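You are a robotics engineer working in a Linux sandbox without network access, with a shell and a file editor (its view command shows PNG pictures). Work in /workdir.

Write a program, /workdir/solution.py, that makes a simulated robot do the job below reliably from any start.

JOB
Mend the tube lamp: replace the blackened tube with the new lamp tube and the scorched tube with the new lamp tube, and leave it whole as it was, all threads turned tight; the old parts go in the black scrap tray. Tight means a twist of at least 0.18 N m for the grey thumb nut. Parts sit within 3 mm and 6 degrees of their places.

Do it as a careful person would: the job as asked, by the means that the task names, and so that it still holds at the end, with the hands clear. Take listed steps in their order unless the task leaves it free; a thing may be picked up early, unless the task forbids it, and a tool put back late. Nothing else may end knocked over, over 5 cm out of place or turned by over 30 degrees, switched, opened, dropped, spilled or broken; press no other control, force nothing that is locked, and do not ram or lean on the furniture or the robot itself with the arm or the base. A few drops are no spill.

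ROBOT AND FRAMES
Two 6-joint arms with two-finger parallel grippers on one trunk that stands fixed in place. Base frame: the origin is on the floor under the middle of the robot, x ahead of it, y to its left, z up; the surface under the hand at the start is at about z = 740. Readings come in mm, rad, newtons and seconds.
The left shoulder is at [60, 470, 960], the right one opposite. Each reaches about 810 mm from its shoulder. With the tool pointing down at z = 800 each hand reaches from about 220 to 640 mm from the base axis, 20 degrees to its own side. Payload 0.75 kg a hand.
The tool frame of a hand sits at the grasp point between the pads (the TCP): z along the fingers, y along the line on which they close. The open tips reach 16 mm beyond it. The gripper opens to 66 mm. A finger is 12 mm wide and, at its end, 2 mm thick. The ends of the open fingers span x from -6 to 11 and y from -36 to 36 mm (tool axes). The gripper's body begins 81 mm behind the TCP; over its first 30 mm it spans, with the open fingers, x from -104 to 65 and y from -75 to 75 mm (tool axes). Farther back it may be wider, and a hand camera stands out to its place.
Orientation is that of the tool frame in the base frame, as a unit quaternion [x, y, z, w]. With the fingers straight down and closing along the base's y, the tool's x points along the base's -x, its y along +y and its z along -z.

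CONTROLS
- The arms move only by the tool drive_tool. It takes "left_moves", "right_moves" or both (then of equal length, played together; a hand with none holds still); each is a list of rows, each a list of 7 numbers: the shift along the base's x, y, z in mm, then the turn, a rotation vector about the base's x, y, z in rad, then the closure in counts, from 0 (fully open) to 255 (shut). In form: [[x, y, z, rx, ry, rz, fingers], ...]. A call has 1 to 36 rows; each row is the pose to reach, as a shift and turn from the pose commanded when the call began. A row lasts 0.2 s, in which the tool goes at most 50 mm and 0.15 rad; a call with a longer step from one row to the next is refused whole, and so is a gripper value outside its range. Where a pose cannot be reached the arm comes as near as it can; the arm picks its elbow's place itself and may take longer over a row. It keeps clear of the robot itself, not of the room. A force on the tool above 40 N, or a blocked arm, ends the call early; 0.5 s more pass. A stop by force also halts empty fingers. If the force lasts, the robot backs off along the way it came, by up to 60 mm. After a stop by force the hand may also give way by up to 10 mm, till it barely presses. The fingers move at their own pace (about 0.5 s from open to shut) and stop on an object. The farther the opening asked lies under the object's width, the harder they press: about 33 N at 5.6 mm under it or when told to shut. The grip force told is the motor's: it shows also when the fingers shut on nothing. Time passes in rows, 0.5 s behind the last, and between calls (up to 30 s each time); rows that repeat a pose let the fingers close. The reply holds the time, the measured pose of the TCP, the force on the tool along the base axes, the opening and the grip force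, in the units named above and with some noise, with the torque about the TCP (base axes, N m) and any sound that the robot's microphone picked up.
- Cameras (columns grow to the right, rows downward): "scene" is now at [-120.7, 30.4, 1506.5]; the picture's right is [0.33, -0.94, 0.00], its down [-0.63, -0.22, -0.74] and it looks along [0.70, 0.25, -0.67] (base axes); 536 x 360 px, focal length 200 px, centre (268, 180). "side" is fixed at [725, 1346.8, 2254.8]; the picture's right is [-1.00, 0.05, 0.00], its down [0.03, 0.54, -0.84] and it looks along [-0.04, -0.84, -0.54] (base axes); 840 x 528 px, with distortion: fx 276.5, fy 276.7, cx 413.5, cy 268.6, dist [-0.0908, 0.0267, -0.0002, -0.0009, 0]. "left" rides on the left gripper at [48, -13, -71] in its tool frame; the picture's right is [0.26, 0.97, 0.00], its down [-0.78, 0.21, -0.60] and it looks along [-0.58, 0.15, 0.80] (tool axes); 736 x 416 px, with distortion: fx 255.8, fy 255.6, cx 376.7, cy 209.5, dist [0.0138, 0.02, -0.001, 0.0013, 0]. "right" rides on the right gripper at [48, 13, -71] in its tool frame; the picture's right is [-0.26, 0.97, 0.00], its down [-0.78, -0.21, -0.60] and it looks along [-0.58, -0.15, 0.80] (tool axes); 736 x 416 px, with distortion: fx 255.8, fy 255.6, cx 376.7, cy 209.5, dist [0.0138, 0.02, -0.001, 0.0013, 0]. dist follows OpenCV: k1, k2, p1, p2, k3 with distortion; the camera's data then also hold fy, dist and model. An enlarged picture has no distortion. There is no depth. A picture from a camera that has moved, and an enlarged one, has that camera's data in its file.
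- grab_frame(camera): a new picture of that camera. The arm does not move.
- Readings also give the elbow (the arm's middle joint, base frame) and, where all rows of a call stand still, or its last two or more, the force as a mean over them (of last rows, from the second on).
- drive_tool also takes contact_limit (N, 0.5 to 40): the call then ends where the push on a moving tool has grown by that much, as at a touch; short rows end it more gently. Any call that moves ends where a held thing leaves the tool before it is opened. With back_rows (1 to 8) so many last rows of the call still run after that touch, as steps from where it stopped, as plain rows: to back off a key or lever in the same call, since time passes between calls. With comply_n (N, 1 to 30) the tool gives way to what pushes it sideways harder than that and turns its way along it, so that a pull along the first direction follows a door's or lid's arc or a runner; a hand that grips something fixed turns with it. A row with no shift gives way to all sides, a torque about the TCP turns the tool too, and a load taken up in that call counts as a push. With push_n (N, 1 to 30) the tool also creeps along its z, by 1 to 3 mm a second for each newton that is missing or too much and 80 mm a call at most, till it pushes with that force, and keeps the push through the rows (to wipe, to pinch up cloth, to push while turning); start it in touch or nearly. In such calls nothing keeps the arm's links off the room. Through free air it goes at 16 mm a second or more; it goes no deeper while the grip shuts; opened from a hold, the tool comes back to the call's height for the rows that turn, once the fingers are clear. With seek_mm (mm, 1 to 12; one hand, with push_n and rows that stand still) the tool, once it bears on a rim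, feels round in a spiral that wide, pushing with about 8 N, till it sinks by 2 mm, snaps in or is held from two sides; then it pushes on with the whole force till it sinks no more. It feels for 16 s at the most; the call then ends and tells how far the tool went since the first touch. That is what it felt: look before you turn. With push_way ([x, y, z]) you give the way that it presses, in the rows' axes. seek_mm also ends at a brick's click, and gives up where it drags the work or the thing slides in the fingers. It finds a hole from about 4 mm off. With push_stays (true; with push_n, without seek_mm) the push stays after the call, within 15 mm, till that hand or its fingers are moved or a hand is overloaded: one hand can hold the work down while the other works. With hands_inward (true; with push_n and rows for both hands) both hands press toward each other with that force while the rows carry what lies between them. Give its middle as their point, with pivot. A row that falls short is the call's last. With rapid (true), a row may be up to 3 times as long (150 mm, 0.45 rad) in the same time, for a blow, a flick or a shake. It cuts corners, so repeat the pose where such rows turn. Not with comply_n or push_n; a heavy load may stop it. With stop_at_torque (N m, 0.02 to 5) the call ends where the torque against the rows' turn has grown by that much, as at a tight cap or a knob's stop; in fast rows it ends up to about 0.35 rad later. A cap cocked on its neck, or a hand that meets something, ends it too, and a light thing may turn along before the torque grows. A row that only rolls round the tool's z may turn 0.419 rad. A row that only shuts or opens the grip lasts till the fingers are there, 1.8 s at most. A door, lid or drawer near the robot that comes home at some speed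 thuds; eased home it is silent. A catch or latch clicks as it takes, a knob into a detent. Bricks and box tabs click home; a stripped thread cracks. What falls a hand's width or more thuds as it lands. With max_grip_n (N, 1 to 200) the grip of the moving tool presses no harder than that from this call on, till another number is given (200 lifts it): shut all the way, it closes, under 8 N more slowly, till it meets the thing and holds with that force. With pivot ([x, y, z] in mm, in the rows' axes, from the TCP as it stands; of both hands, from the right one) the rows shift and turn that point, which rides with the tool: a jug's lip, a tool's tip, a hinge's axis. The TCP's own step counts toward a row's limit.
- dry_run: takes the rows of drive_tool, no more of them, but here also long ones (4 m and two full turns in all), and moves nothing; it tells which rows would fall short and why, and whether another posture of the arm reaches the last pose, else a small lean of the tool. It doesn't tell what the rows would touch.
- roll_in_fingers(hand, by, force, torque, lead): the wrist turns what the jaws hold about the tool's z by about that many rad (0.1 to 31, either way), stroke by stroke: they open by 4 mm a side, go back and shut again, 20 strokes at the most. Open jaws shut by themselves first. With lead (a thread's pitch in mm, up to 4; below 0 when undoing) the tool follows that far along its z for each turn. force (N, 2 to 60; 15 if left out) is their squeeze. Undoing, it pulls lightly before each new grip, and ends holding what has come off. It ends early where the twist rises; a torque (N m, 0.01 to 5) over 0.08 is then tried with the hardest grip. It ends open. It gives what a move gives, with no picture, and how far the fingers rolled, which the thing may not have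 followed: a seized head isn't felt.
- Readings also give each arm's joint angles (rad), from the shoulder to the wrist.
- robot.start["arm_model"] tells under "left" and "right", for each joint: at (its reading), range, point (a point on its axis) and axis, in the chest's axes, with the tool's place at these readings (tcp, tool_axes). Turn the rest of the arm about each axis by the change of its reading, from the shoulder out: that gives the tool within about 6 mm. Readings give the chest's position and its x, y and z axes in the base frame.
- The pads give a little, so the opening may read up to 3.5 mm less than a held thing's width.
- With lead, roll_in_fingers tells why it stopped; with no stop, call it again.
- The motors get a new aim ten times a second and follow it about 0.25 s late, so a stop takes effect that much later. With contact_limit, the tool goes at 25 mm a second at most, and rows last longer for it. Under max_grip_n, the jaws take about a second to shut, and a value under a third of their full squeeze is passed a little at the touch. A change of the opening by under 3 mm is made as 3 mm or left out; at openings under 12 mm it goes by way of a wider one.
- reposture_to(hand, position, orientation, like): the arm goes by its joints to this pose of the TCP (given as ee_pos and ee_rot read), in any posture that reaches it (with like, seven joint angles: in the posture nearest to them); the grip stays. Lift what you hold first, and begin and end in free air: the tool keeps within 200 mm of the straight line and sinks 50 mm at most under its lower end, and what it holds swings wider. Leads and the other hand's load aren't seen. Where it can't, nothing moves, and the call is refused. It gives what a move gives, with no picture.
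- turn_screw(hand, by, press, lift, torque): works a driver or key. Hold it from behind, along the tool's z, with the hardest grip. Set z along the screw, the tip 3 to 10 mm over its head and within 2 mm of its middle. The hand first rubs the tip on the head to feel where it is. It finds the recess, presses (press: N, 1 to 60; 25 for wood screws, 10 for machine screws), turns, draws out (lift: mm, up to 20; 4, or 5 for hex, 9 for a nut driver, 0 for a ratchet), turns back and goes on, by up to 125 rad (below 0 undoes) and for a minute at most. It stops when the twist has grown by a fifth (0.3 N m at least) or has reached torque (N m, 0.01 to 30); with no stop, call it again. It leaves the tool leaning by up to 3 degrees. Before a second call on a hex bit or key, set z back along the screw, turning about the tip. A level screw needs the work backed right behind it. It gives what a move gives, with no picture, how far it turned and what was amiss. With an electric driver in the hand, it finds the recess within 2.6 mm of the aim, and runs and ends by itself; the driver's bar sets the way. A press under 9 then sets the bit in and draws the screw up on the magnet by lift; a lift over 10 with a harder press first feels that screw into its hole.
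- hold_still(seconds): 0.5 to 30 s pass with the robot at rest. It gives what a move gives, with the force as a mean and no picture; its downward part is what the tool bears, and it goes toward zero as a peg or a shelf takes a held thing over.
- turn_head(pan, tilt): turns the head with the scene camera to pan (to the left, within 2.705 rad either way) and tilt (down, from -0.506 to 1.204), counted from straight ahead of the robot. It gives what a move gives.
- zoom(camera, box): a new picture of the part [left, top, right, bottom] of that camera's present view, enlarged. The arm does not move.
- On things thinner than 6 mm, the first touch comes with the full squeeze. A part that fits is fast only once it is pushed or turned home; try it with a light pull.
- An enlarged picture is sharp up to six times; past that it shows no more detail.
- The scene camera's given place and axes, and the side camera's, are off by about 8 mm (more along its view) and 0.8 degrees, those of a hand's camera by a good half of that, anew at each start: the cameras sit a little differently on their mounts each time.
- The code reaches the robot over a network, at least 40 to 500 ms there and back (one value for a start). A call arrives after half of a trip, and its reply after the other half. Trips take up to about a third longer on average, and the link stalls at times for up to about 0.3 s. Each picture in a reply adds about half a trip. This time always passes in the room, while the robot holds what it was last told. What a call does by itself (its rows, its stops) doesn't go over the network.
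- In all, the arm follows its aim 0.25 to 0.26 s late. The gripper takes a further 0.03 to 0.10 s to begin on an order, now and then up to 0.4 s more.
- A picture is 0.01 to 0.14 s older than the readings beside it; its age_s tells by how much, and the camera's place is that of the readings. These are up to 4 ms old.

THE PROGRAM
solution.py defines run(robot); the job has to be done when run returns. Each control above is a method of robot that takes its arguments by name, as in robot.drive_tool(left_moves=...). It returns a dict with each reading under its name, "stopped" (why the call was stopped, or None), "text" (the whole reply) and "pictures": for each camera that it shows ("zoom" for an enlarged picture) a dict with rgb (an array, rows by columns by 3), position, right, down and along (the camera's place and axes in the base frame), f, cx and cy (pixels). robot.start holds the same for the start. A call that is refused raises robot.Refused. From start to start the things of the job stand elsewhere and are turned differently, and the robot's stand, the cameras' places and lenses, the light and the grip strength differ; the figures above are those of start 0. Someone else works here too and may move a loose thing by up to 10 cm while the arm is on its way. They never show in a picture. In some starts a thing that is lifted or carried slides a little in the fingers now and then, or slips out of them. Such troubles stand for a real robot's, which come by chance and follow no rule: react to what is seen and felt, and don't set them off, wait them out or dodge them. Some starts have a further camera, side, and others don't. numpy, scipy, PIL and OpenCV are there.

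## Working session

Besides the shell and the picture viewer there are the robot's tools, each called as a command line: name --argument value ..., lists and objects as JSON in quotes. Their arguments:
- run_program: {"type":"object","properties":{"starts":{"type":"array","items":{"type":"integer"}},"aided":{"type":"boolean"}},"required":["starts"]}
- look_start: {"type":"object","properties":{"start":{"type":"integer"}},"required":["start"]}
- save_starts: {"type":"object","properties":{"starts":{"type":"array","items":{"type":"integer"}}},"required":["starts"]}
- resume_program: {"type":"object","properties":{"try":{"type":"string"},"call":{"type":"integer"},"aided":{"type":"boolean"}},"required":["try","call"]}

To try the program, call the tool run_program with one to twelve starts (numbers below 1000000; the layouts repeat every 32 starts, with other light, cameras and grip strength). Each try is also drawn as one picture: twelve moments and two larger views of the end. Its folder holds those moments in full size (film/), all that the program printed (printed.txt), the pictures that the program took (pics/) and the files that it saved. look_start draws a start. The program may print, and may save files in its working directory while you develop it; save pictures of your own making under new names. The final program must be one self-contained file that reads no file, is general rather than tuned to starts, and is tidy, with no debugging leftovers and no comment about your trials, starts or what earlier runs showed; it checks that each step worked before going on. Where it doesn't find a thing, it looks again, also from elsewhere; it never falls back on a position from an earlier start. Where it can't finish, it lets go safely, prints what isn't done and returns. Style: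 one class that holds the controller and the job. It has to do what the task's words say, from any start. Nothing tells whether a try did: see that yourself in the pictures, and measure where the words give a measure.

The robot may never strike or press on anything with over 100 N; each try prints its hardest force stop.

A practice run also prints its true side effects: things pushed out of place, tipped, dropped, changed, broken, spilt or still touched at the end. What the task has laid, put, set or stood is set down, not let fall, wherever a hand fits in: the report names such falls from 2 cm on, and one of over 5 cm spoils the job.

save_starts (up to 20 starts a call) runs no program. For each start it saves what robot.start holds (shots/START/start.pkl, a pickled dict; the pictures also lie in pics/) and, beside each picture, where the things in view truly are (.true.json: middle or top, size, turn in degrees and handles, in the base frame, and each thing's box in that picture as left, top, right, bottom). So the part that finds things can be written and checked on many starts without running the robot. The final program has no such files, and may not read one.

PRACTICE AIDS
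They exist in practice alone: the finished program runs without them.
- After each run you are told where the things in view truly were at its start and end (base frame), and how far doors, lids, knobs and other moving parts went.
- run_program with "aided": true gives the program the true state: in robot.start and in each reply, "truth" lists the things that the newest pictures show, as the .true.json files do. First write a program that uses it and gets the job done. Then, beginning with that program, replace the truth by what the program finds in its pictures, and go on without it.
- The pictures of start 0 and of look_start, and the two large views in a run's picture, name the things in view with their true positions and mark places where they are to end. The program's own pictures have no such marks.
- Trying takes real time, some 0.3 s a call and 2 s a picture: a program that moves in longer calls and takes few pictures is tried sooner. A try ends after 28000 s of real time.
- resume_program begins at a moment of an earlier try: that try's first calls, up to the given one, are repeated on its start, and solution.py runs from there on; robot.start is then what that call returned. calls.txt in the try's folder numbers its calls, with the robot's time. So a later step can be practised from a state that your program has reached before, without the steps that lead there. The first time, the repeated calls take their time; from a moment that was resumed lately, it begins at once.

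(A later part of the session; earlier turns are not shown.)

```bash
cd /workdir; cat src/e_find.py src/f_plan.py
```

```text
    # ---- finding things

    def best_fit(self, views, shape, low, high, yaws, cell=4.0, floor=TABLE, doubt=(10, 10, 6, 2, 2, 4), swing=False):
        """All fits of a model that stands somewhere in a region, the best first."""
        fits = []
        for view in views:
            for guess in search(view, shape, low, high, yaws, cell, 2 if len(views) > 1 else 5, floor):
                fits.append(locate(view, shape, guess, doubt, 10, swing))
                fits[-1].view = view
        return sorted(fits, key=lambda fit: -fit.score)

    def survey(self):
        """Look over the table, find the lamp and calibrate both arms on it."""
        for arm in self.arms:
            self.jump(arm, hand([290, -560 * arm.sign, 1060], 0))
        for arm, targets in ((self.left, [(420, 720), (600, 620), (420, 500), (600, 380), (430, 300), (440, 150), (430, 0)]),
                             (self.right, [(420, -450), (600, -300), (420, -200), (620, -60), (430, -40), (440, 120)])):
            views = self.overlook(arm, targets)
            self.calibrate_camera(arm, views)
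            self.views += views
        shape, doubt = closed_lamp(), (20, 20, 20, 4, 4, 4)
        fits = self.best_fit(self.views[3:7] + self.views[-4:], shape, (280, -200), (620, 480), np.arange(-170, -9, 4.0),
                             doubt=doubt, swing=True)
        if fits[0].share < 0.65:
            raise RuntimeError("the lamp is not to be seen")
        self.lamp = make_thing("lamp", shape, LAMP_BOX, on_table(*fits[0].pose[:2, 3], yaw_of(fits[0].pose)))
        fixes = [(fit.view.arm, fit.view.q, inverse(fit.view.tool) @ fit.pose) for fit in fits
                 if fit.share > 0.65 and fit.score > 0.5 * fits[0].score and norm(fit.pose[:3, 3] - fits[0].pose[:3, 3]) < 120]
        for arm in self.arms:
            self.calibrate_joints(fixes)
            for pose in self.viewpoints(arm, apply(self.lamp.pose, [0, 20, FLANGE]), 7, (170, 300), 930):
                self.jump(arm, pose)
                view = self.look(arm)
                self.views.append(view)
                fit = locate(view, shape, self.lamp.pose, doubt, 45, True)
                if fit.share > 0.65 and fit.support > 60:
                    fixes.append((arm, view.q, inverse(view.tool) @ fit.pose))
                    self.calibrate_joints(fixes)
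            self.park(arm)
        print(np.degrees(self.left.offsets), np.degrees(self.right.offsets), self.lamp.pose[:2, 3], yaw_of(self.lamp.pose), len(fixes))  #D
        for view in self.views:
            view.tool = forward(view.arm, view.q + view.arm.offsets)
            view.pose = view.tool @ view.arm.camera

    def map_table(self):
        """Find the trays, the table's edges and whatever else stands on it."""
        own = [[view for view in self.views if view.arm is arm] for arm in self.arms]
        trays = []
        for name, shape, views, low, high in (("tube tray", stock_model(), own[0][:5], (280, 200), (640, 780)),
                                              ("scrap tray", scrap_model(), own[1][:5], (280, -580), (660, -20))):
            fit = self.best_fit(views, shape, low, high, np.arange(-180, 0, 5.0))[0]
            if fit.share < 0.7:
                raise RuntimeError(f"the {name} is not to be seen")
            trays.append(make_thing(name, shape, TRAY_BOX, on_table(*fit.pose[:2, 3], yaw_of(fit.pose))))
        self.stock, self.scrap = trays
        likeness = np.concatenate([wood_likeness(views, self.lamp.pose) for views in own])
        votes, looks = (likeness > 0.55).sum(0), np.isfinite(likeness).sum(0)
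        wood = (votes > 0) & (votes >= 0.5 * looks) | (looks == 0) & footprint(self.lamp.pose, LAMP_BOX, 70)
        wood |= footprint(self.lamp.pose, LAMP_BOX, 12)
        rows = np.flatnonzero(wood[:, 30:80].mean(1) > 0.7)
        top = np.zeros_like(wood)
        top[rows[0]:rows[-1] + 1, np.flatnonzero(wood[rows].mean(0) > 0.5)[0]:] = True
        clutter = top & ~wood & (MAP_POINTS[..., 0] > 500)
        for tray in trays:
            clutter &= ~footprint(tray.pose, TRAY_BOX, 25)
        self.from_edge = depths(top)
        self.from_clutter = depths(cv2.morphologyEx(clutter.astype(np.uint8), cv2.MORPH_OPEN, np.ones((9, 9))) == 0)
        self.views = []

    def look_past(self, arm):
        """A view in which what the hand carries is blanked out."""
        view = self.look(arm)
        if arm.thing:
            block(view, apply(view.tool @ arm.held, corners(*np.array(arm.thing.box) + [[-2], [2]])))
        return view

    def is_apart(self, thing, pose):
        """Whether a place is not that of the thing's twin."""
        return all(norm(pose[:2, 3] - other.pose[:2, 3]) > 15
                   for other in self.loose if other is not thing and other.name == thing.name)

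    def fix(self, arm, thing, reach=25, doubt=None):
        """Correct a thing's place from where the hand is now; tell whether it is seen there.

        Without a doubt given, a poor fit is also tried farther along the thing's edges, in case it was moved."""
        view = self.look_past(arm)
        fit = max((locate(view, thing.shape, resting(thing) @ about(thing.shape.centre, turn(X, tilt)), doubt or thing.doubt, reach)
                   for tilt in thing.tilts), key=lambda fit: fit.score)
        if fit.share < 0.85 and doubt is None:
            for step in np.concatenate([np.outer((-75, -50, -25, 25, 50, 75), axis) for axis in (X, Y)]):
                rival = locate(view, thing.shape, resting(thing) @ shift(*step), thing.doubt, 25)
                if rival.share > max(fit.share + 0.05, 0.75) and rival.score > fit.score + 3 and self.is_apart(thing, rival.pose):
                    fit = rival
        self.debug("fix " + thing.name, view, thing.shape, fit, thing.pose)  #D
        seen = fit.share > 0.55 and fit.support > 8 and fit.spread[:2].max() < 3.6
        if seen:
            thing.pose = fit.pose
        return seen

    def find(self, arm, thing):
        """Search for a thing round its last known place, from above and from other sides; wider after each mishap."""
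        size, reach = norm(np.subtract(*thing.box)[:2]), 150 + 40 * self.tries
        middle = facing(arm, shift(*apply(resting(thing), thing.shape.centre)))
        yaws = yaw_of(thing.pose) + np.arange(-thing.swing, thing.swing + 1, 5.0)
        levels = [thing.level] + [TABLE + floor for floor in thing.floors if abs(TABLE + floor - thing.level) > 6]
        for offset in [0 * X, 0.85 * Y, -0.85 * Y, -0.6 * X, 0.6 * X][bool(arm.thing):]:
            pose = self.aimed(arm, apply(middle, reach * offset), 110 + reach + 0.4 * size)
            if pose is None or pose[2, 3] < CARRY_LEVEL - 30:
                continue
            self.travel(arm, pose)
            view = self.look_past(arm)
            fits = [fit for level in levels
                    for fit in self.best_fit([view], thing.shape, thing.pose[:2, 3] - reach, thing.pose[:2, 3] + reach,
                                             yaws, 1 + size / 120, level)
                    if fit.cover > 0.33 and fit.spread[:2].max() < 3.6 and self.is_apart(thing, fit.pose)]
            fit = max(fits, key=lambda fit: fit.score, default=None)
            if fit: self.debug("find " + thing.name, view, thing.shape, fit, thing.pose)  #D
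            if fit and fit.share > 0.72 and fit.support > 8:
                thing.pose = fit.pose
                if thing.floors and abs(fit.pose[2, 3] - thing.level) > 5:
                    thing.level = fit.pose[2, 3]
                return
        raise InterruptedError(f"the {thing.name} is not to be seen")

    def fix_held(self, arm):
        """Measure how the thing lies in the fingers. A larger slip is believed only where it fits clearly better."""
        view, thing = self.look(arm), arm.thing
        guess = view.tool @ arm.held
        fit = locate(view, thing.shape, guess, np.minimum(thing.slip, (2, 2, 1, 0.6, 0.6, 0.6)), 10)
        slipped = max((locate(view, thing.shape, view.tool @ about(9 * Z, turn(Y, tilt)) @ arm.held, thing.slip, 25)
                       for tilt in (0, -6, 6)), key=lambda fit: fit.score)
        if slipped.score > fit.score + 1: print(f"      loose {slipped.score:.1f} {slipped.share:.2f} tight {fit.score:.1f} {fit.share:.2f}")  #D
        if slipped.score > fit.score + 4:
            fit = slipped
        self.debug("held " + thing.name, view, thing.shape, fit, guess)  #D
        if fit.share > 0.5:
            arm.held = inverse(view.tool) @ fit.pose

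    # ---- taking and leaving things

    def hover(self, arm, thing, relative, opening=None):
        """Bring the hand to a pose that is tied to a thing, and see the thing from there."""
        for _ in range(3):
            self.travel(arm, thing.pose @ relative)
            if opening is not None and opening != arm.opening:
                self.grip(arm, opening)
            expected = thing.pose
            if not self.fix(arm, thing):
                self.find(arm, thing)
            elif norm(difference(thing.pose @ relative, expected @ relative)[:3]) < 15:
                return
        raise InterruptedError(f"the {thing.name} is not where it seemed to be")

    def close_in(self, arm, thing, grip, opening, back=70):
        """Put the open fingers round a grip on a thing, looking on the way down."""
        self.hover(arm, thing, grip @ shift(z=-back), opening)
        for heights, speed in (((22,), 70), ((6, 0), 40)):
            expected = thing.pose @ grip
            self.move(arm, *[shift(z=height) @ expected for height in heights], speed=speed)
            if not self.fix(arm, thing, 15) or norm(difference(thing.pose @ grip, expected)[:3]) > 9:
                raise InterruptedError(f"the {thing.name} has gone from its place")
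        self.settle(arm, thing.pose @ grip, 1.0, 2)
        self.show(arm, "closed in", thing.pose @ grip)  #D
        miss = difference(thing.pose @ grip, self.tool(arm))
        if norm(miss[:2]) > 4 or not -4 < miss[2] < 5:
            raise InterruptedError(f"the fingers don't get round the {thing.name}")

    def grasp(self, arm, thing):
        if abs(self.grip(arm, 0, thing.squeeze) - thing.width) > 3.5:
            raise InterruptedError(f"the fingers missed the {thing.name}")
        arm.thing, arm.held = thing, inverse(self.tool(arm)) @ thing.pose
        self.show(arm, "grasped " + thing.name, thing.pose)  #D

    def pick(self, arm, thing, grip):
        """Lift a thing that lies free."""
        self.close_in(arm, thing, grip, min(thing.width + 20, 44))
        self.grasp(arm, thing)
        self.move(arm, shift(z=45) @ self.tool(arm), speed=50)
        self.fix_held(arm)

    def let_go(self, arm, room=16):
        """Stop pushing and open the fingers by so much."""
        self.relax(arm)
        if arm.thing:
            arm.thing.pose, arm.thing = self.tool(arm) @ arm.held, None
        self.grip(arm, min(self.width(arm) + room, OPEN))

    def put_down(self, arm, place, room=16):
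        """Carry the thing to a place, lower it until it rests there and leave it."""
        thing = arm.thing
        self.travel(arm, shift(z=35) @ place @ inverse(arm.held))
        self.fix_held(arm)
        goal = place @ inverse(arm.held)
        self.move(arm, shift(z=7) @ goal, speed=50)
        thing.level = place[2, 3]
        for depth in range(1, 17, 3):
            self.move(arm, shift(z=-depth) @ goal, speed=15, free=False)
            self.show(arm, f"down {depth}", goal)  #D
            if self.tool(arm)[2, 3] > goal[2, 3] - depth + 2.5:
                break
        else:
            raise InterruptedError(f"the {thing.name} finds nothing to rest on")
        self.let_go(arm, room)
        self.move(arm, shift(z=45) @ self.tool(arm), speed=60)

    # ---- planning

    def room(self, *things):
        """The distance of each of the map's cells from the trays, the loose things and the given ones."""
        covered = [footprint(thing.pose, thing.box) for thing in (self.stock, self.scrap, *self.loose, *things)]
        return depths(~np.any(covered, 0))

    def holder_margin(self, lamps):
        """The right arm's margin for pressing on the middle of the lamp's rear housing."""
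        place = facing(self.right, lamps @ shift(0, 125, FLANGE))
        return np.max([self.lifted_margin(self.right, place @ pinch([0, 0, 0], 0, lean), 30) for lean in (35, 50)], 0)

    def holder_grip(self, socket, brace):
        """How the right hand best presses on the lamp, in line with a socket and clear of the left hand there."""
        arm, lamp, grips, worth = self.right, resting(self.lamp), [], []
        places = [shift(x, y, FLANGE) for x in range(-75, 116, 38) for y in (114 - brace, 128 - brace)] + [shift(124, y, 88) for y in (-45, 45)]
        tilts = list(product(range(-40, 41, 20), range(20, 61, 10), (0, 90, -90, 150, -150)))
        for swing, lean, roll in tilts:
            tilt = hand([0, 0, 0], swing, lean) @ turn(Z, roll)
            tips = apply(tilt, [[0, 0, 16], [9.6, 0, 16]])
            grips += list(facing(arm, lamp @ places) @ shift(*-tips[tips[:, 2].argmin()]) @ tilt)
            worth += [-abs(place[0, 3] - SOCKETS[socket][0, 3]) / 4 - abs(place[1, 3] - 100) / 20
                      - abs(swing) / 8 - ((lean - 30) / 8) ** 2 - abs(roll) / 50 for place in places]
        grips, worth = np.array(grips), worth + np.random.default_rng(self.tries).normal(0, 2 * self.tries, len(worth))
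        body = hand_points(grips)[:, HAND_POINTS[:, 2] < -50]
        clear = body[..., 2].min(1) > TABLE + 45
        for obstacle, height in ((depths(~footprint(lamp, LAMP_BOX)), 124), (self.room(), 80), (self.from_clutter, 250)):
            clear &= ((map_values(obstacle, body) > 12) | (body[..., 2] > TABLE + height)).all(1)
        margins = self.lifted_margin(arm, grips, 30)
        usable = np.flatnonzero(clear & (margins > 0))
        busy = [lamp @ SOCKETS[socket] @ shift(0, y, z) @ BASE_GRIP for y, z in ((2, 0), (-18, 0), (-18, 35), (0, 35), (-30, 70), (-30, 120))]
        if len(usable):
            gaps = hand_gaps(grips[usable], busy)
            best = (worth[usable] + 2 * np.minimum(gaps, 30) + 400 * np.minimum(margins[usable], 0.08)).argmax()
            g = inverse(lamp) @ grips[usable[best]]; print("holder", socket, apply(g, [5, 0, 16])[:2].round(), tilts[usable[best] // len(places)], gaps[best].round(), margins[usable[best]].round(2))  #D
            if gaps[best] > 18:
                return inverse(lamp) @ grips[usable[best]]
        return None

    def nut_margins(self, lamps, side):
        return np.array([self.lifted_margin(arm, facing(arm, lamps @ shift(side * STUD_X, 0, FLANGE)) @ NUT_GRIP, 30)
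                         for arm in self.arms])

    def working_margin(self, lamps):
        """How well the arms reach all that they have to do on the lamp, for a stack of its poses."""
        margins = [self.lifted_margin(self.left, lamps @ socket @ shift(y=y) @ BASE_GRIP, 40)
                   for socket in SOCKETS[::3] for y in (4, -18)]
        margins += [self.nut_margins(lamps, side).max(0) for side in SIDES]
        return np.min([*margins, self.holder_margin(lamps)], 0)

    def choose_grip(self, thing, *poses):
        """The arm and the grip that suit a thing best in all of these poses."""
        def worth(option):
            arm, grip = option
            return min(*self.lifted_margin(arm, np.array(poses) @ grip), 0.2) - 0.3 * (1 + grip[2, 2]) - 0.01 * arm.sign
        arm, grip = max(((arm, grip) for arm in self.arms for grip in thing.grips), key=worth)
        if self.margin(arm, np.array(poses) @ grip).min() < 0:
            raise RuntimeError(f"the {thing.name} is out of reach")
        return arm, grip

    def plate_margins(self, poses):
        """The margins for holding the hood, or the reflector on it, by arm and grip."""
        return np.array([self.lifted_margin(arm, poses @ grip, 70) for arm in self.arms for grip in self.hood.grips])

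    def way_is_clear(self, start, end):
        """Whether the hood can be carried from one pose to the other without coming near the clutter."""
        arm, grip = self.choose_grip(self.hood, start, end)
        path = self.route(arm, solve(arm, start @ grip) - arm.offsets, end @ grip, 200, 1)
        poses = np.array([forward(arm, q + arm.offsets) for q in path]) @ inverse(grip)
        return least(self.from_clutter, poses, HOOD_BOX).min() > 15

    def lamp_can_slide(self, goal, room):
        """Whether the lamp gets to a pose without coming nearer to anything than it is now, or than is safe."""
        here = resting(self.lamp)
        step = difference(goal, here)
        poses = np.array([shift(*share * step[:3]) @ here @ rotation(share * step[3:]) for share in np.linspace(0, 1, 9)])
        gaps = least(np.minimum(room, self.from_clutter), poses, LAMP_BOX)
        return gaps.min() >= min(gaps[0] - 2, 12)

    def plan_bench(self, stay):
        """Where the lamp is best worked on (None: where it is), and where its hood can wait meanwhile.

        stay is what it is worth, in mm of dragging, to leave the lamp where it stands."""
        here, room = resting(self.lamp), self.room()
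        steps = np.array([[x, y, 0] for x in range(-150, 151, 10) for y in range(-300, 201, 10)])
        lamps = np.concatenate([[here], arrange(here[:3, 3] + steps, yaw_of(here) + np.arange(-70, 21, 10))])
        cost = np.linalg.norm(lamps[:, :2, 3] - here[:2, 3], axis=1) + 3 * np.degrees(np.arccos(np.clip(lamps[:, :2, 0] @ here[:2, 0], -1, 1)))
        cost += 1.2 * np.maximum(waist_lever(self.left, lamps) - 250, 0)
        spare = np.min([least(self.from_clutter, lamps, LAMP_BOX) - 10, least(self.from_edge, lamps, LAMP_BOX),
                        least(room, lamps, LAMP_BOX) - 35, 100 * self.working_margin(lamps) - 2], 0)
        spare[0] = min(least(room, lamps[:1], LAMP_BOX)[0] - 35, 100 * self.working_margin(here) - 2)
        cost[1:] += 12 * np.maximum(12 - spare[1:], 0)
        cost[0] += (150 - 40 * spare[0]) * (spare[0] < 0) - stay

        points = MAP_POINTS[::2, ::2][(np.minimum(room, self.from_clutter)[::2, ::2] > 90) & (self.from_edge[::2, ::2] > 50)]
        hoods = arrange(points[points[:, 0] < 720] - HOOD_BOX[0][2] * Z, np.arange(-180, 180, 10))
        clear = np.min([least(self.from_clutter, hoods, HOOD_BOX) - 10, least(room, hoods, HOOD_BOX),
                        least(self.from_edge, hoods, HOOD_BOX) + 40], 0)
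        hoods, clear = hoods[clear > 5], clear[clear > 5]
        reaches = self.plate_margins(hoods) > 0.08

        plans = []
        for k in np.argsort(cost)[:250]:
            if plans and cost[k] > min(plan.cost for plan in plans):
                break
            usable = np.flatnonzero(reaches[self.plate_margins(lamps[k]) > (0.12 if k else 0.03)].any(0))
            if not len(usable) or not self.lamp_can_slide(lamps[k], room):
                continue
            gap = np.minimum(clear[usable], least(depths(~footprint(lamps[k], LAMP_BOX)), hoods[usable], HOOD_BOX) - 6 * (k > 0))
            extra = 8 * np.maximum(28 - gap, 0) + np.linalg.norm(hoods[usable, :2, 3] - lamps[k][:2, 3], axis=1) / 20
            for j in np.argsort(extra)[np.unique(np.geomspace(1, len(extra), 30).astype(int)) - 1]:
                if gap[j] > 5 and self.way_is_clear(lamps[k], hoods[usable[j]]):
                    plans.append(Record(lamp=lamps[k] if k else None, hood=hoods[usable[j]], cost=cost[k] + extra[j]))
                    plans[-1].gap, plans[-1].spare = gap[j], spare[k]  #D
                    break
        if not plans:
            raise RuntimeError("there is no room for the hood")
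        return min(plans, key=lambda plan: plan.cost)

    def nut_place(self, arm):
        """A bare spot near the arm's hand where a nut is out of the way."""
        hood = Record(pose=self.hood_place, box=HOOD_BOX)
        clear = np.min([self.room(hood) - 45, self.from_edge - 35, self.from_clutter - 110,
                        depths(~footprint(self.lamp.pose, LAMP_BOX)) - 110], 0)[::2, ::2]
        places = facing(arm, arrange(MAP_POINTS[::2, ::2].reshape(-1, 3), [0]))
        worth = np.minimum(np.minimum(clear.ravel(), 50 * (self.lifted_margin(arm, places @ NUT_GRIP, 80) - 0.1)), 15)
        return places[(worth - np.linalg.norm(places[:, :3, 3] - self.tool(arm)[:3, 3], axis=1) / 100).argmax()]

    def bare_place(self, arm):
        """A spot of the table where the hand can leave whatever it carries."""
        thing = arm.thing
        room = np.min([self.room(self.lamp), self.from_edge, self.from_clutter - 40], 0)
        places = arrange(MAP_POINTS[::4, ::4].reshape(-1, 3) - thing.box[0][2] * Z, range(0, 360, 20))
        places = places @ turn(Y, 180 * (arm.held[2, 2] > 0))
        reach = 150 * self.lifted_margin(arm, places @ inverse(arm.held))
        return places[np.minimum(least(room, places, thing.box), reach).argmax()]
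```

```bash
cd /workdir; sed -n 1,330p src/g_job.py
```

```text
    # ---- the lamp as a whole

    def drag_lamp(self, goal):
        """Slide the closed lamp over the table by its handle, which takes most of its weight."""
        lamp = self.lamp
        arm, grip = self.choose_grip(self.hood, resting(lamp), goal)
        self.close_in(arm, lamp, grip, 40)
        self.hood.pose = lamp.pose
        self.grasp(arm, self.hood)
        target = shift(z=lamp.pose[2, 3] - goal[2, 3]) @ goal @ inverse(arm.held)
        try:
            self.move(arm, shift(z=4) @ self.tool(arm), speed=15, free=False, force=7 * Z)
            self.show(arm, "unloaded", lamp.pose @ inverse(arm.held))  #D
            extra = np.zeros(6)
            for _ in range(3):
                aim = shift(*extra[:2], 4) @ about(target[:3, 3], rotation(extra[5] * Z)) @ target
                self.move(arm, aim, speed=35, spin=0.15, free=False, force=7 * Z)
                rest = difference(target, self.tool(arm))
                self.show(arm, f"dragged {np.degrees(rest[5]):.1f}", target)  #D
                if norm(rest[:2]) < 5 and abs(rest[5]) < 0.04:
                    break
                extra += np.clip(0.7 * rest, -np.array([10, 10, 0, 0, 0, 0.03]), [10, 10, 0, 0, 0, 0.03])
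            self.move(arm, shift(z=target[2, 3] - 1 - self.tool(arm)[2, 3]) @ self.tool(arm), speed=15, free=False)
        finally:
            lamp.pose = self.tool(arm) @ arm.held
        self.let_go(arm, 26)
        self.move(arm, shift(z=60) @ self.tool(arm), speed=60)
        if not self.fix(arm, lamp, 40, (10, 10, 2.5, 0.5, 0.5, 6)):
            self.find(arm, lamp)
        self.park(arm)

    def arrange_bench(self):
        """Bring the lamp to where the arms can work on it, if it isn't there."""
        self.hood = make_thing("hood", hood_model(), HOOD_BOX, self.lamp.pose, width=17.5, squeeze=200, mounted=True, floors=(0, -88.5),
                               slip=(5, 0.7, 3, 1.5, 3, 1), grips=[pinch([0, 0, 119], h, lean) for h in (0, 180) for lean in LEANS])
        self.home = self.lamp.pose
        for stay in (50, 150, 250, 1e4):
            plan = self.plan_bench(stay)
            print("plan", None if plan.lamp is None else difference(plan.lamp, resting(self.lamp)), plan.hood[:2, 3], plan.gap, plan.spare)  #D
            if plan.lamp is None:
                break
            self.attempt(self.drag_lamp, plan.lamp)
        self.hood_place = plan.hood

    def put_lamp_home(self):
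        for _ in range(3):
            off = difference(self.home @ shift(y=33), resting(self.lamp) @ shift(y=33))
            if norm(off[:2]) < 20 and abs(off[5]) < 0.14:
                break
            self.attempt(self.drag_lamp, self.home)

    def hold_lamp(self, socket, brace):
        """Press the lamp onto the table with the right hand, and brace it by so many N toward its rear."""
        arm, lamp = self.right, self.lamp
        self.hover(arm, lamp, inverse(lamp.pose) @ self.aimed(arm, apply(lamp.pose, [70, 50, 95]), 230), 44)
        grip = self.holder_grip(socket, brace)
        if grip is None:
            return self.park(arm)
        self.travel(arm, shift(z=45) @ lamp.pose @ grip)
        self.fix(arm, lamp, 12, (3, 3, 2, 0.4, 0.4, 1))
        self.grip(arm, 0, 200)
        self.move(arm, shift(z=8) @ lamp.pose @ grip, speed=50)
        self.settle(arm, shift(z=8) @ lamp.pose @ grip, 1.2, 2)
        self.move(arm, shift(z=-3) @ lamp.pose @ grip, speed=20, free=False)
        self.press(arm, -23 * Z)
        self.press(arm, -23 * Z + brace * lamp.pose[:3, 1])
        self.show(arm, "holding", lamp.pose @ shift(*grip[:3, 3]))  #D
        if norm(difference(self.tool(arm), lamp.pose @ grip)[:3]) > 14:
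            raise InterruptedError("the right hand slid off the lamp")

    def release_lamp(self):
        """Take the left hand out of the way, and then the right one off the lamp."""
        self.park(self.left)
        self.relax(self.right)
        self.move(self.right, shift(z=30) @ self.tool(self.right), speed=60)

    # ---- nuts

    def stud(self, arm, side):
        return facing(arm, self.lamp.pose @ shift(side * STUD_X, 0, FLANGE))

    def plan_strokes(self, nut):
        """The headings between which the wrist can turn on a nut's stud."""
        arm, headings = nut.arm, np.arange(-178, 179, 2.0)
        rolls = solve(arm, np.array([self.stud(arm, nut.side) @ turn(Z, h) @ NUT_GRIP for h in headings]))[:, 5] - arm.offsets[5]
        free = headings[abs(rolls) < JOINT_HIGH[5] - 0.04]
        return Record(arm=arm, side=nut.side, first=free[0], last=free[-1], span=(free[-1] - free[0]) / 360, grip=NUT_GRIP)

    def on_stud(self, plan, heading, height):
        return self.stud(plan.arm, plan.side) @ shift(z=height) @ turn(Z, heading) @ plan.grip

    def stroke(self, plan, start, end, height, rise=0.0):
        """Joint angles that carry the fingers round the stud."""
        count = int(abs(end - start) / 22) + 3
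        shares = np.cumsum(np.minimum(np.minimum(np.arange(1, count + 1), np.arange(count, 0, -1)), 2.5))
        return [solve(plan.arm, self.on_stud(plan, start + s * (end - start), height + s * rise)) - plan.arm.offsets
                for s in shares / shares[-1]]

    def nut_comes_off(self, plan, heading, height):
        """Pull on the nut; if it holds, the lamp's side comes up with it."""
        arm = plan.arm
        self.move(arm, self.on_stud(plan, heading, height + 8), speed=30, free=False)
        view = self.look(arm)
        fit = locate(view, self.lamp.shape, resting(self.lamp), (4, 4, 5, 1.5, 2, 1.5), 15)
        gap = (view.tool @ inverse(plan.grip))[2, 3] - apply(fit.pose, [plan.side * STUD_X, 0, FLANGE])[2] - height
        short = self.on_stud(plan, heading, height + 8)[2, 3] - view.tool[2, 3]
        self.show(arm, f"pulled: gap {gap:.1f} short {short:.1f} share {fit.share:.2f} {fit.support:.0f} {fit.spread[2]:.1f}", self.stud(arm, plan.side))  #D
        return gap > 4.5 if fit.share > 0.7 and fit.spread[2] < 1.5 else short < 1.5

    def undo_nut(self, nut):
        """Turn a nut off its stud; it ends in the fingers."""
        plan = self.plan_strokes(nut)
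        arm, lamp = plan.arm, self.lamp
        self.close_in(arm, lamp, inverse(lamp.pose) @ self.on_stud(plan, 0, nut.height + 1), 44)
        self.play(arm, self.stroke(plan, 0, plan.first, nut.height + 1), rapid=True)
        while nut.height < 11:
            self.fix(arm, lamp, 12, (2, 2, 1, 0.3, 0.3, 1))
            self.settle(arm, self.on_stud(plan, plan.first, nut.height), 1.2)
            self.play(arm, 0.0, self.stroke(plan, plan.first, plan.last, nut.height, plan.span), rapid=True, max_grip_n=25)
            self.show(arm, f"undone {nut.height + plan.span:.2f}", self.stud(arm, nut.side))  #D
            if abs(self.width(arm) - nut.width) > 3.5:
                raise InterruptedError("the fingers missed the nut")
            nut.height += plan.span
            if nut.height > 4 and self.nut_comes_off(plan, plan.last, nut.height):
                arm.thing, arm.held, nut.mounted = nut, inverse(NUT_GRIP), False
                self.move(arm, self.on_stud(plan, plan.last, 30), speed=40)
                return self.play(arm, self.stroke(plan, plan.last, 0, 30), rapid=True)
            self.play(arm, self.on_stud(plan, plan.last, nut.height), 44.0,
                      self.stroke(plan, plan.last, plan.first, nut.height), rapid=True)
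        raise RuntimeError("a nut doesn't come off")

    def take_nut(self, nut):
        arm = nut.arm
        if not arm.thing:
            nut.pose = facing(arm, nut.pose)
            self.pick(arm, nut, NUT_GRIP)
        arm.held = shift(*arm.held[:3, 3]) @ turn(Y, 180)

    def remove_nut(self, nut):
        if nut.mounted:
            self.undo_nut(nut)
        self.take_nut(nut)
        self.put_down(nut.arm, self.nut_place(nut.arm))
        self.loose.append(nut)
        self.park(nut.arm)

    def find_stud(self, plan, nudges):
        """Set the nut down here and there on the stud's end; tell whether it has sunk over it."""
        arm = plan.arm
        for nudge in nudges:
            self.settle(arm, shift(*nudge) @ self.on_stud(plan, plan.last, 14.5), 0.5, 3)
            self.show(arm, "over stud", self.on_stud(plan, plan.last, 0))  #D
            self.move(arm, shift(*nudge) @ self.on_stud(plan, plan.last, 4.5), speed=12, free=False)
            self.show(arm, "on stud", self.on_stud(plan, plan.last, 0))  #D
            if self.tool(arm)[2, 3] < self.on_stud(plan, plan.last, 8.8)[2, 3]:
                return True
        return False

    def start_nut(self, nut):
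        """Set a nut on its stud and turn it until it holds."""
        plan = self.plan_strokes(nut)
        arm, lamp = plan.arm, self.lamp
        self.take_nut(nut)
        self.hover(arm, lamp, inverse(lamp.pose) @ self.on_stud(plan, 0, 45))
        for radius, count in ((1.3, 6), (2.4, 10), (1.3, 6)):
            self.move(arm, self.on_stud(plan, 0, 18), speed=50)
            self.fix_held(arm)
            self.fix(arm, lamp, 12, (3, 3, 2, 0.4, 0.4, 1))
            plan.grip = shift(*-(NUT_GRIP @ arm.held)[:3, 3]) @ NUT_GRIP
            self.play(arm, self.stroke(plan, 0, plan.last, 17), rapid=True)
            heading = plan.last
            if self.find_stud(plan, [0 * X, *ring(0, radius, count)["points"]]):
                self.play(arm, self.stroke(plan, plan.last, plan.first, 4, -plan.span), rapid=True)
                self.show(arm, "started", self.on_stud(plan, plan.first, 0))  #D
                heading = plan.first
                if not self.nut_comes_off(plan, heading, 5.5):
                    self.move(arm, self.on_stud(plan, heading, 5.5), speed=30, free=False)
                    nut.mounted, nut.height = True, 5.5
                    self.loose = [thing for thing in self.loose if thing is not nut]
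                    return self.leave_nut(arm)
            self.move(arm, self.on_stud(plan, heading, 18), speed=30)
        raise InterruptedError("the nut doesn't take the thread")

    def leave_nut(self, arm):
        self.let_go(arm, 20)
        self.move(arm, shift(z=45) @ self.tool(arm), speed=60, free=False)

    def run_nut_down(self, nut):
        """Turn a nut down its stud with a light grip, which slips before the thread can suffer."""
        plan = self.plan_strokes(nut)
        arm, lamp, heading = plan.arm, self.lamp, 0
        self.close_in(arm, lamp, inverse(lamp.pose) @ self.on_stud(plan, 0, nut.height + 1), 44)
        for _ in range(int(nut.height / plan.span) + 2):
            self.play(arm, 44.0, self.stroke(plan, heading, plan.last, nut.height + 1), rapid=True)
            self.fix(arm, lamp, 12, (2, 2, 1, 0.3, 0.3, 1))
            self.settle(arm, self.on_stud(plan, plan.last, nut.height), 1.2)
            if abs(self.grip(arm, 0, 12) - nut.width) > 3.5:
                raise InterruptedError("the fingers missed the nut")
            top, nut.height, heading = nut.height, max(nut.height - plan.span, 0), plan.first
            try:
                self.play(arm, self.stroke(plan, plan.last, plan.first, top, nut.height - top), rapid=True)
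            except InterruptedError:
                break
            self.show(arm, f"done up {top - plan.span:.2f} twist {self.twist(arm):.2f}", self.stud(arm, nut.side))  #D
            if self.twist(arm) > 0.11:
                break
        self.leave_nut(arm)

    def tighten_nut(self, nut):
        """Turn a nut on in small steps with the full grip; tell whether it has got tight."""
        plan = self.plan_strokes(nut)
        arm, lamp, heading = plan.arm, self.lamp, 10.0
        self.close_in(arm, lamp, inverse(lamp.pose) @ self.on_stud(plan, 15, 0.5), 44)
        self.move(arm, self.on_stud(plan, heading, 0.5))
        idle, twist = max(self.twist(arm), 0), 0
        if abs(self.grip(arm, 0, 200) - nut.width) > 3.5:
            raise InterruptedError("the fingers missed the nut")
        while twist < TIGHT and heading > -25:
            heading -= 1.4 if twist < 0.08 else 0.5
            self.move(arm, self.on_stud(plan, heading, 0.5), free=False)
            twist = self.twist(arm) - idle
            self.show(arm, f"tighten {heading:.1f} twist {twist:.2f} idle {idle:.2f}", self.stud(arm, nut.side))  #D
        self.leave_nut(arm)
        return twist >= TIGHT

    def refit_nut(self, nut):
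        if not nut.mounted:
            self.start_nut(nut)
        for _ in range(4):
            self.run_nut_down(nut)
            if self.tighten_nut(nut):
                return self.park(nut.arm)
        raise InterruptedError("the nut doesn't get tight")

    # ---- hood and reflector

    def remove_plate(self, plate, place, shape_without):
        arm = self.holder_of(plate)
        if not arm:
            arm, grip = self.choose_grip(plate, self.lamp.pose if plate.mounted else plate.pose, place)
            if plate.mounted:
                self.close_in(arm, self.lamp, grip, plate.width + 22)
                plate.pose = self.lamp.pose
                self.grasp(arm, plate)
                plate.mounted, self.lamp.shape = False, shape_without
                self.move(arm, shift(z=24) @ self.tool(arm), shift(z=60) @ self.tool(arm), speed=25, free=False)
                self.fix_held(arm)
            else:
                self.pick(arm, plate, grip)
        self.put_down(arm, place)
        self.loose.append(plate)
        self.park(arm)

    def plate_sits(self, arm, plate):
        view = self.look(arm)
        part = locate(view, plate.shape, resting(self.lamp), (4, 4, 3, 1, 1.5, 1.5), 12)
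        block(view, apply(part.pose, corners(*np.array(plate.box) + [[-1, -1, 25], [1, 1, -14]])))
        frame = locate(view, open_lamp(), resting(self.lamp), (2, 2, 1, 0.3, 0.3, 1), 12)
        off = about(-90 * Z, inverse(frame.pose) @ part.pose)[:3, 3]
        print("   sits", off, frame.spread[:3], part.spread[:3], frame.share, frame.support, part.share)  #D
        self.debug("sits", view, open_lamp(), frame, part.pose)  #D
        self.tubes("sits", "lamp reflector")  #D
        return (abs(off) < 2 + 2 * (frame.spread + part.spread)[:3]).all()

    def refit_plate(self, plate, lead_in, shape_with):
        """lead_in: the places, from the seat, by way of which the plate goes down."""
        lamp, arm = self.lamp, self.holder_of(plate)
        if not arm:
            arm, grip = self.choose_grip(plate, plate.pose, lamp.pose)
            self.hover(arm, lamp, shift(z=45) @ grip, plate.width + 22)
            self.pick(arm, plate, grip)
        self.travel(arm, lamp.pose @ shift(*lead_in[0]) @ inverse(arm.held))
        for nudge in NUDGES:
            self.fix_held(arm)
            self.fix(arm, lamp, 10, (2, 2, 0.5, 0.2, 0.2, 0.7))
            seat = shift(*lamp.pose[:3, :3] @ nudge) @ levelled(lamp.pose @ shift(z=FLANGE)) @ shift(z=-FLANGE)
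            for step in lead_in[1:]:
                self.move(arm, seat @ shift(*step) @ inverse(arm.held), speed=25, free=False)
                self.settle(arm, seat @ shift(*step) @ inverse(arm.held), 0.8, 2)
                self.show(arm, f"lead {step} {(inverse(seat) @ self.tool(arm) @ arm.held @ shift(z=FLANGE))[:3, 3] - FLANGE * Z}", seat)  #D
            self.move(arm, seat @ shift(z=-3) @ inverse(arm.held), speed=12, free=False)
            self.show(arm, f"seat {(inverse(seat) @ self.tool(arm) @ arm.held @ shift(z=FLANGE))[:3, 3] - FLANGE * Z}", seat)  #D
            if self.tool(arm)[2, 3] < (seat @ inverse(arm.held))[2, 3] + 2:
                break
            self.move(arm, seat @ shift(*lead_in[1]) @ inverse(arm.held), speed=25)
        else:
            raise InterruptedError(f"the {plate.name} doesn't go down")
        self.let_go(arm)
        self.move(arm, shift(z=60) @ self.tool(arm), speed=60)
        plate.level = TABLE
        if not self.plate_sits(arm, plate):
            raise InterruptedError(f"the {plate.name} doesn't sit in its place")
        plate.mounted, lamp.shape = True, shape_with
        self.loose = [thing for thing in self.loose if thing is not plate]
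        self.park(arm)

    # ---- tubes

    def make_tube(self, name, pose):
        return make_thing(name, tube_model(), TUBE_BOX, pose, width=BASE_WIDTH, squeeze=200, slip=(0.7, 4, 4, 4, 1, 1),
                          floors=(14, 80), swing=180, droop=shift())

    def spent_sockets(self):
        """The sockets of the blackened and of the scorched tube, told by the colour of the glass near the base."""
        arm, lamp, colours = self.left, self.lamp, {}
        for x in (-40, 40, 0):
            self.hover(arm, lamp, pinch([x, 30, 170], 90, 15), OPEN)
            view = self.look(arm)
            for k, socket in enumerate(SOCKETS):
                points = [[s * 7.2, y, 4] for s in SIDES for y in range(-53, -29, 3)]
                colours.setdefault(k, []).extend(sample(view, apply(lamp.pose @ socket, points)))
            if min(map(len, colours.values())) > 10:
                shades = np.array([np.percentile(colours[k], 35, axis=0) for k in range(4)])
                order = np.argsort(shades.mean(1))
                print("shades", shades.ravel())  #D
                if shades[order[1]].mean() < 0.8 * shades[order[2]].mean():
                    self.park(arm)
                    return sorted(order[:2], key=lambda k: tint(shades[k]).sum())
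        raise RuntimeError("the spent tubes can't be told from the sound ones")

    def tube_offset(self, socket):
        """Where the tube in the left hand is from its seat, after a fresh look at both."""
        arm = self.left
        arm.thing.shape = tube_model(with_plug=False)
        self.fix_held(arm)
        arm.thing.shape = tube_model()
        self.fix(arm, self.lamp, 15, (4, 4, 2, 0.5, 0.5, 1.5))
        return (inverse(self.lamp.pose @ SOCKETS[socket]) @ self.tool(arm) @ arm.held)[:3, 3]
```

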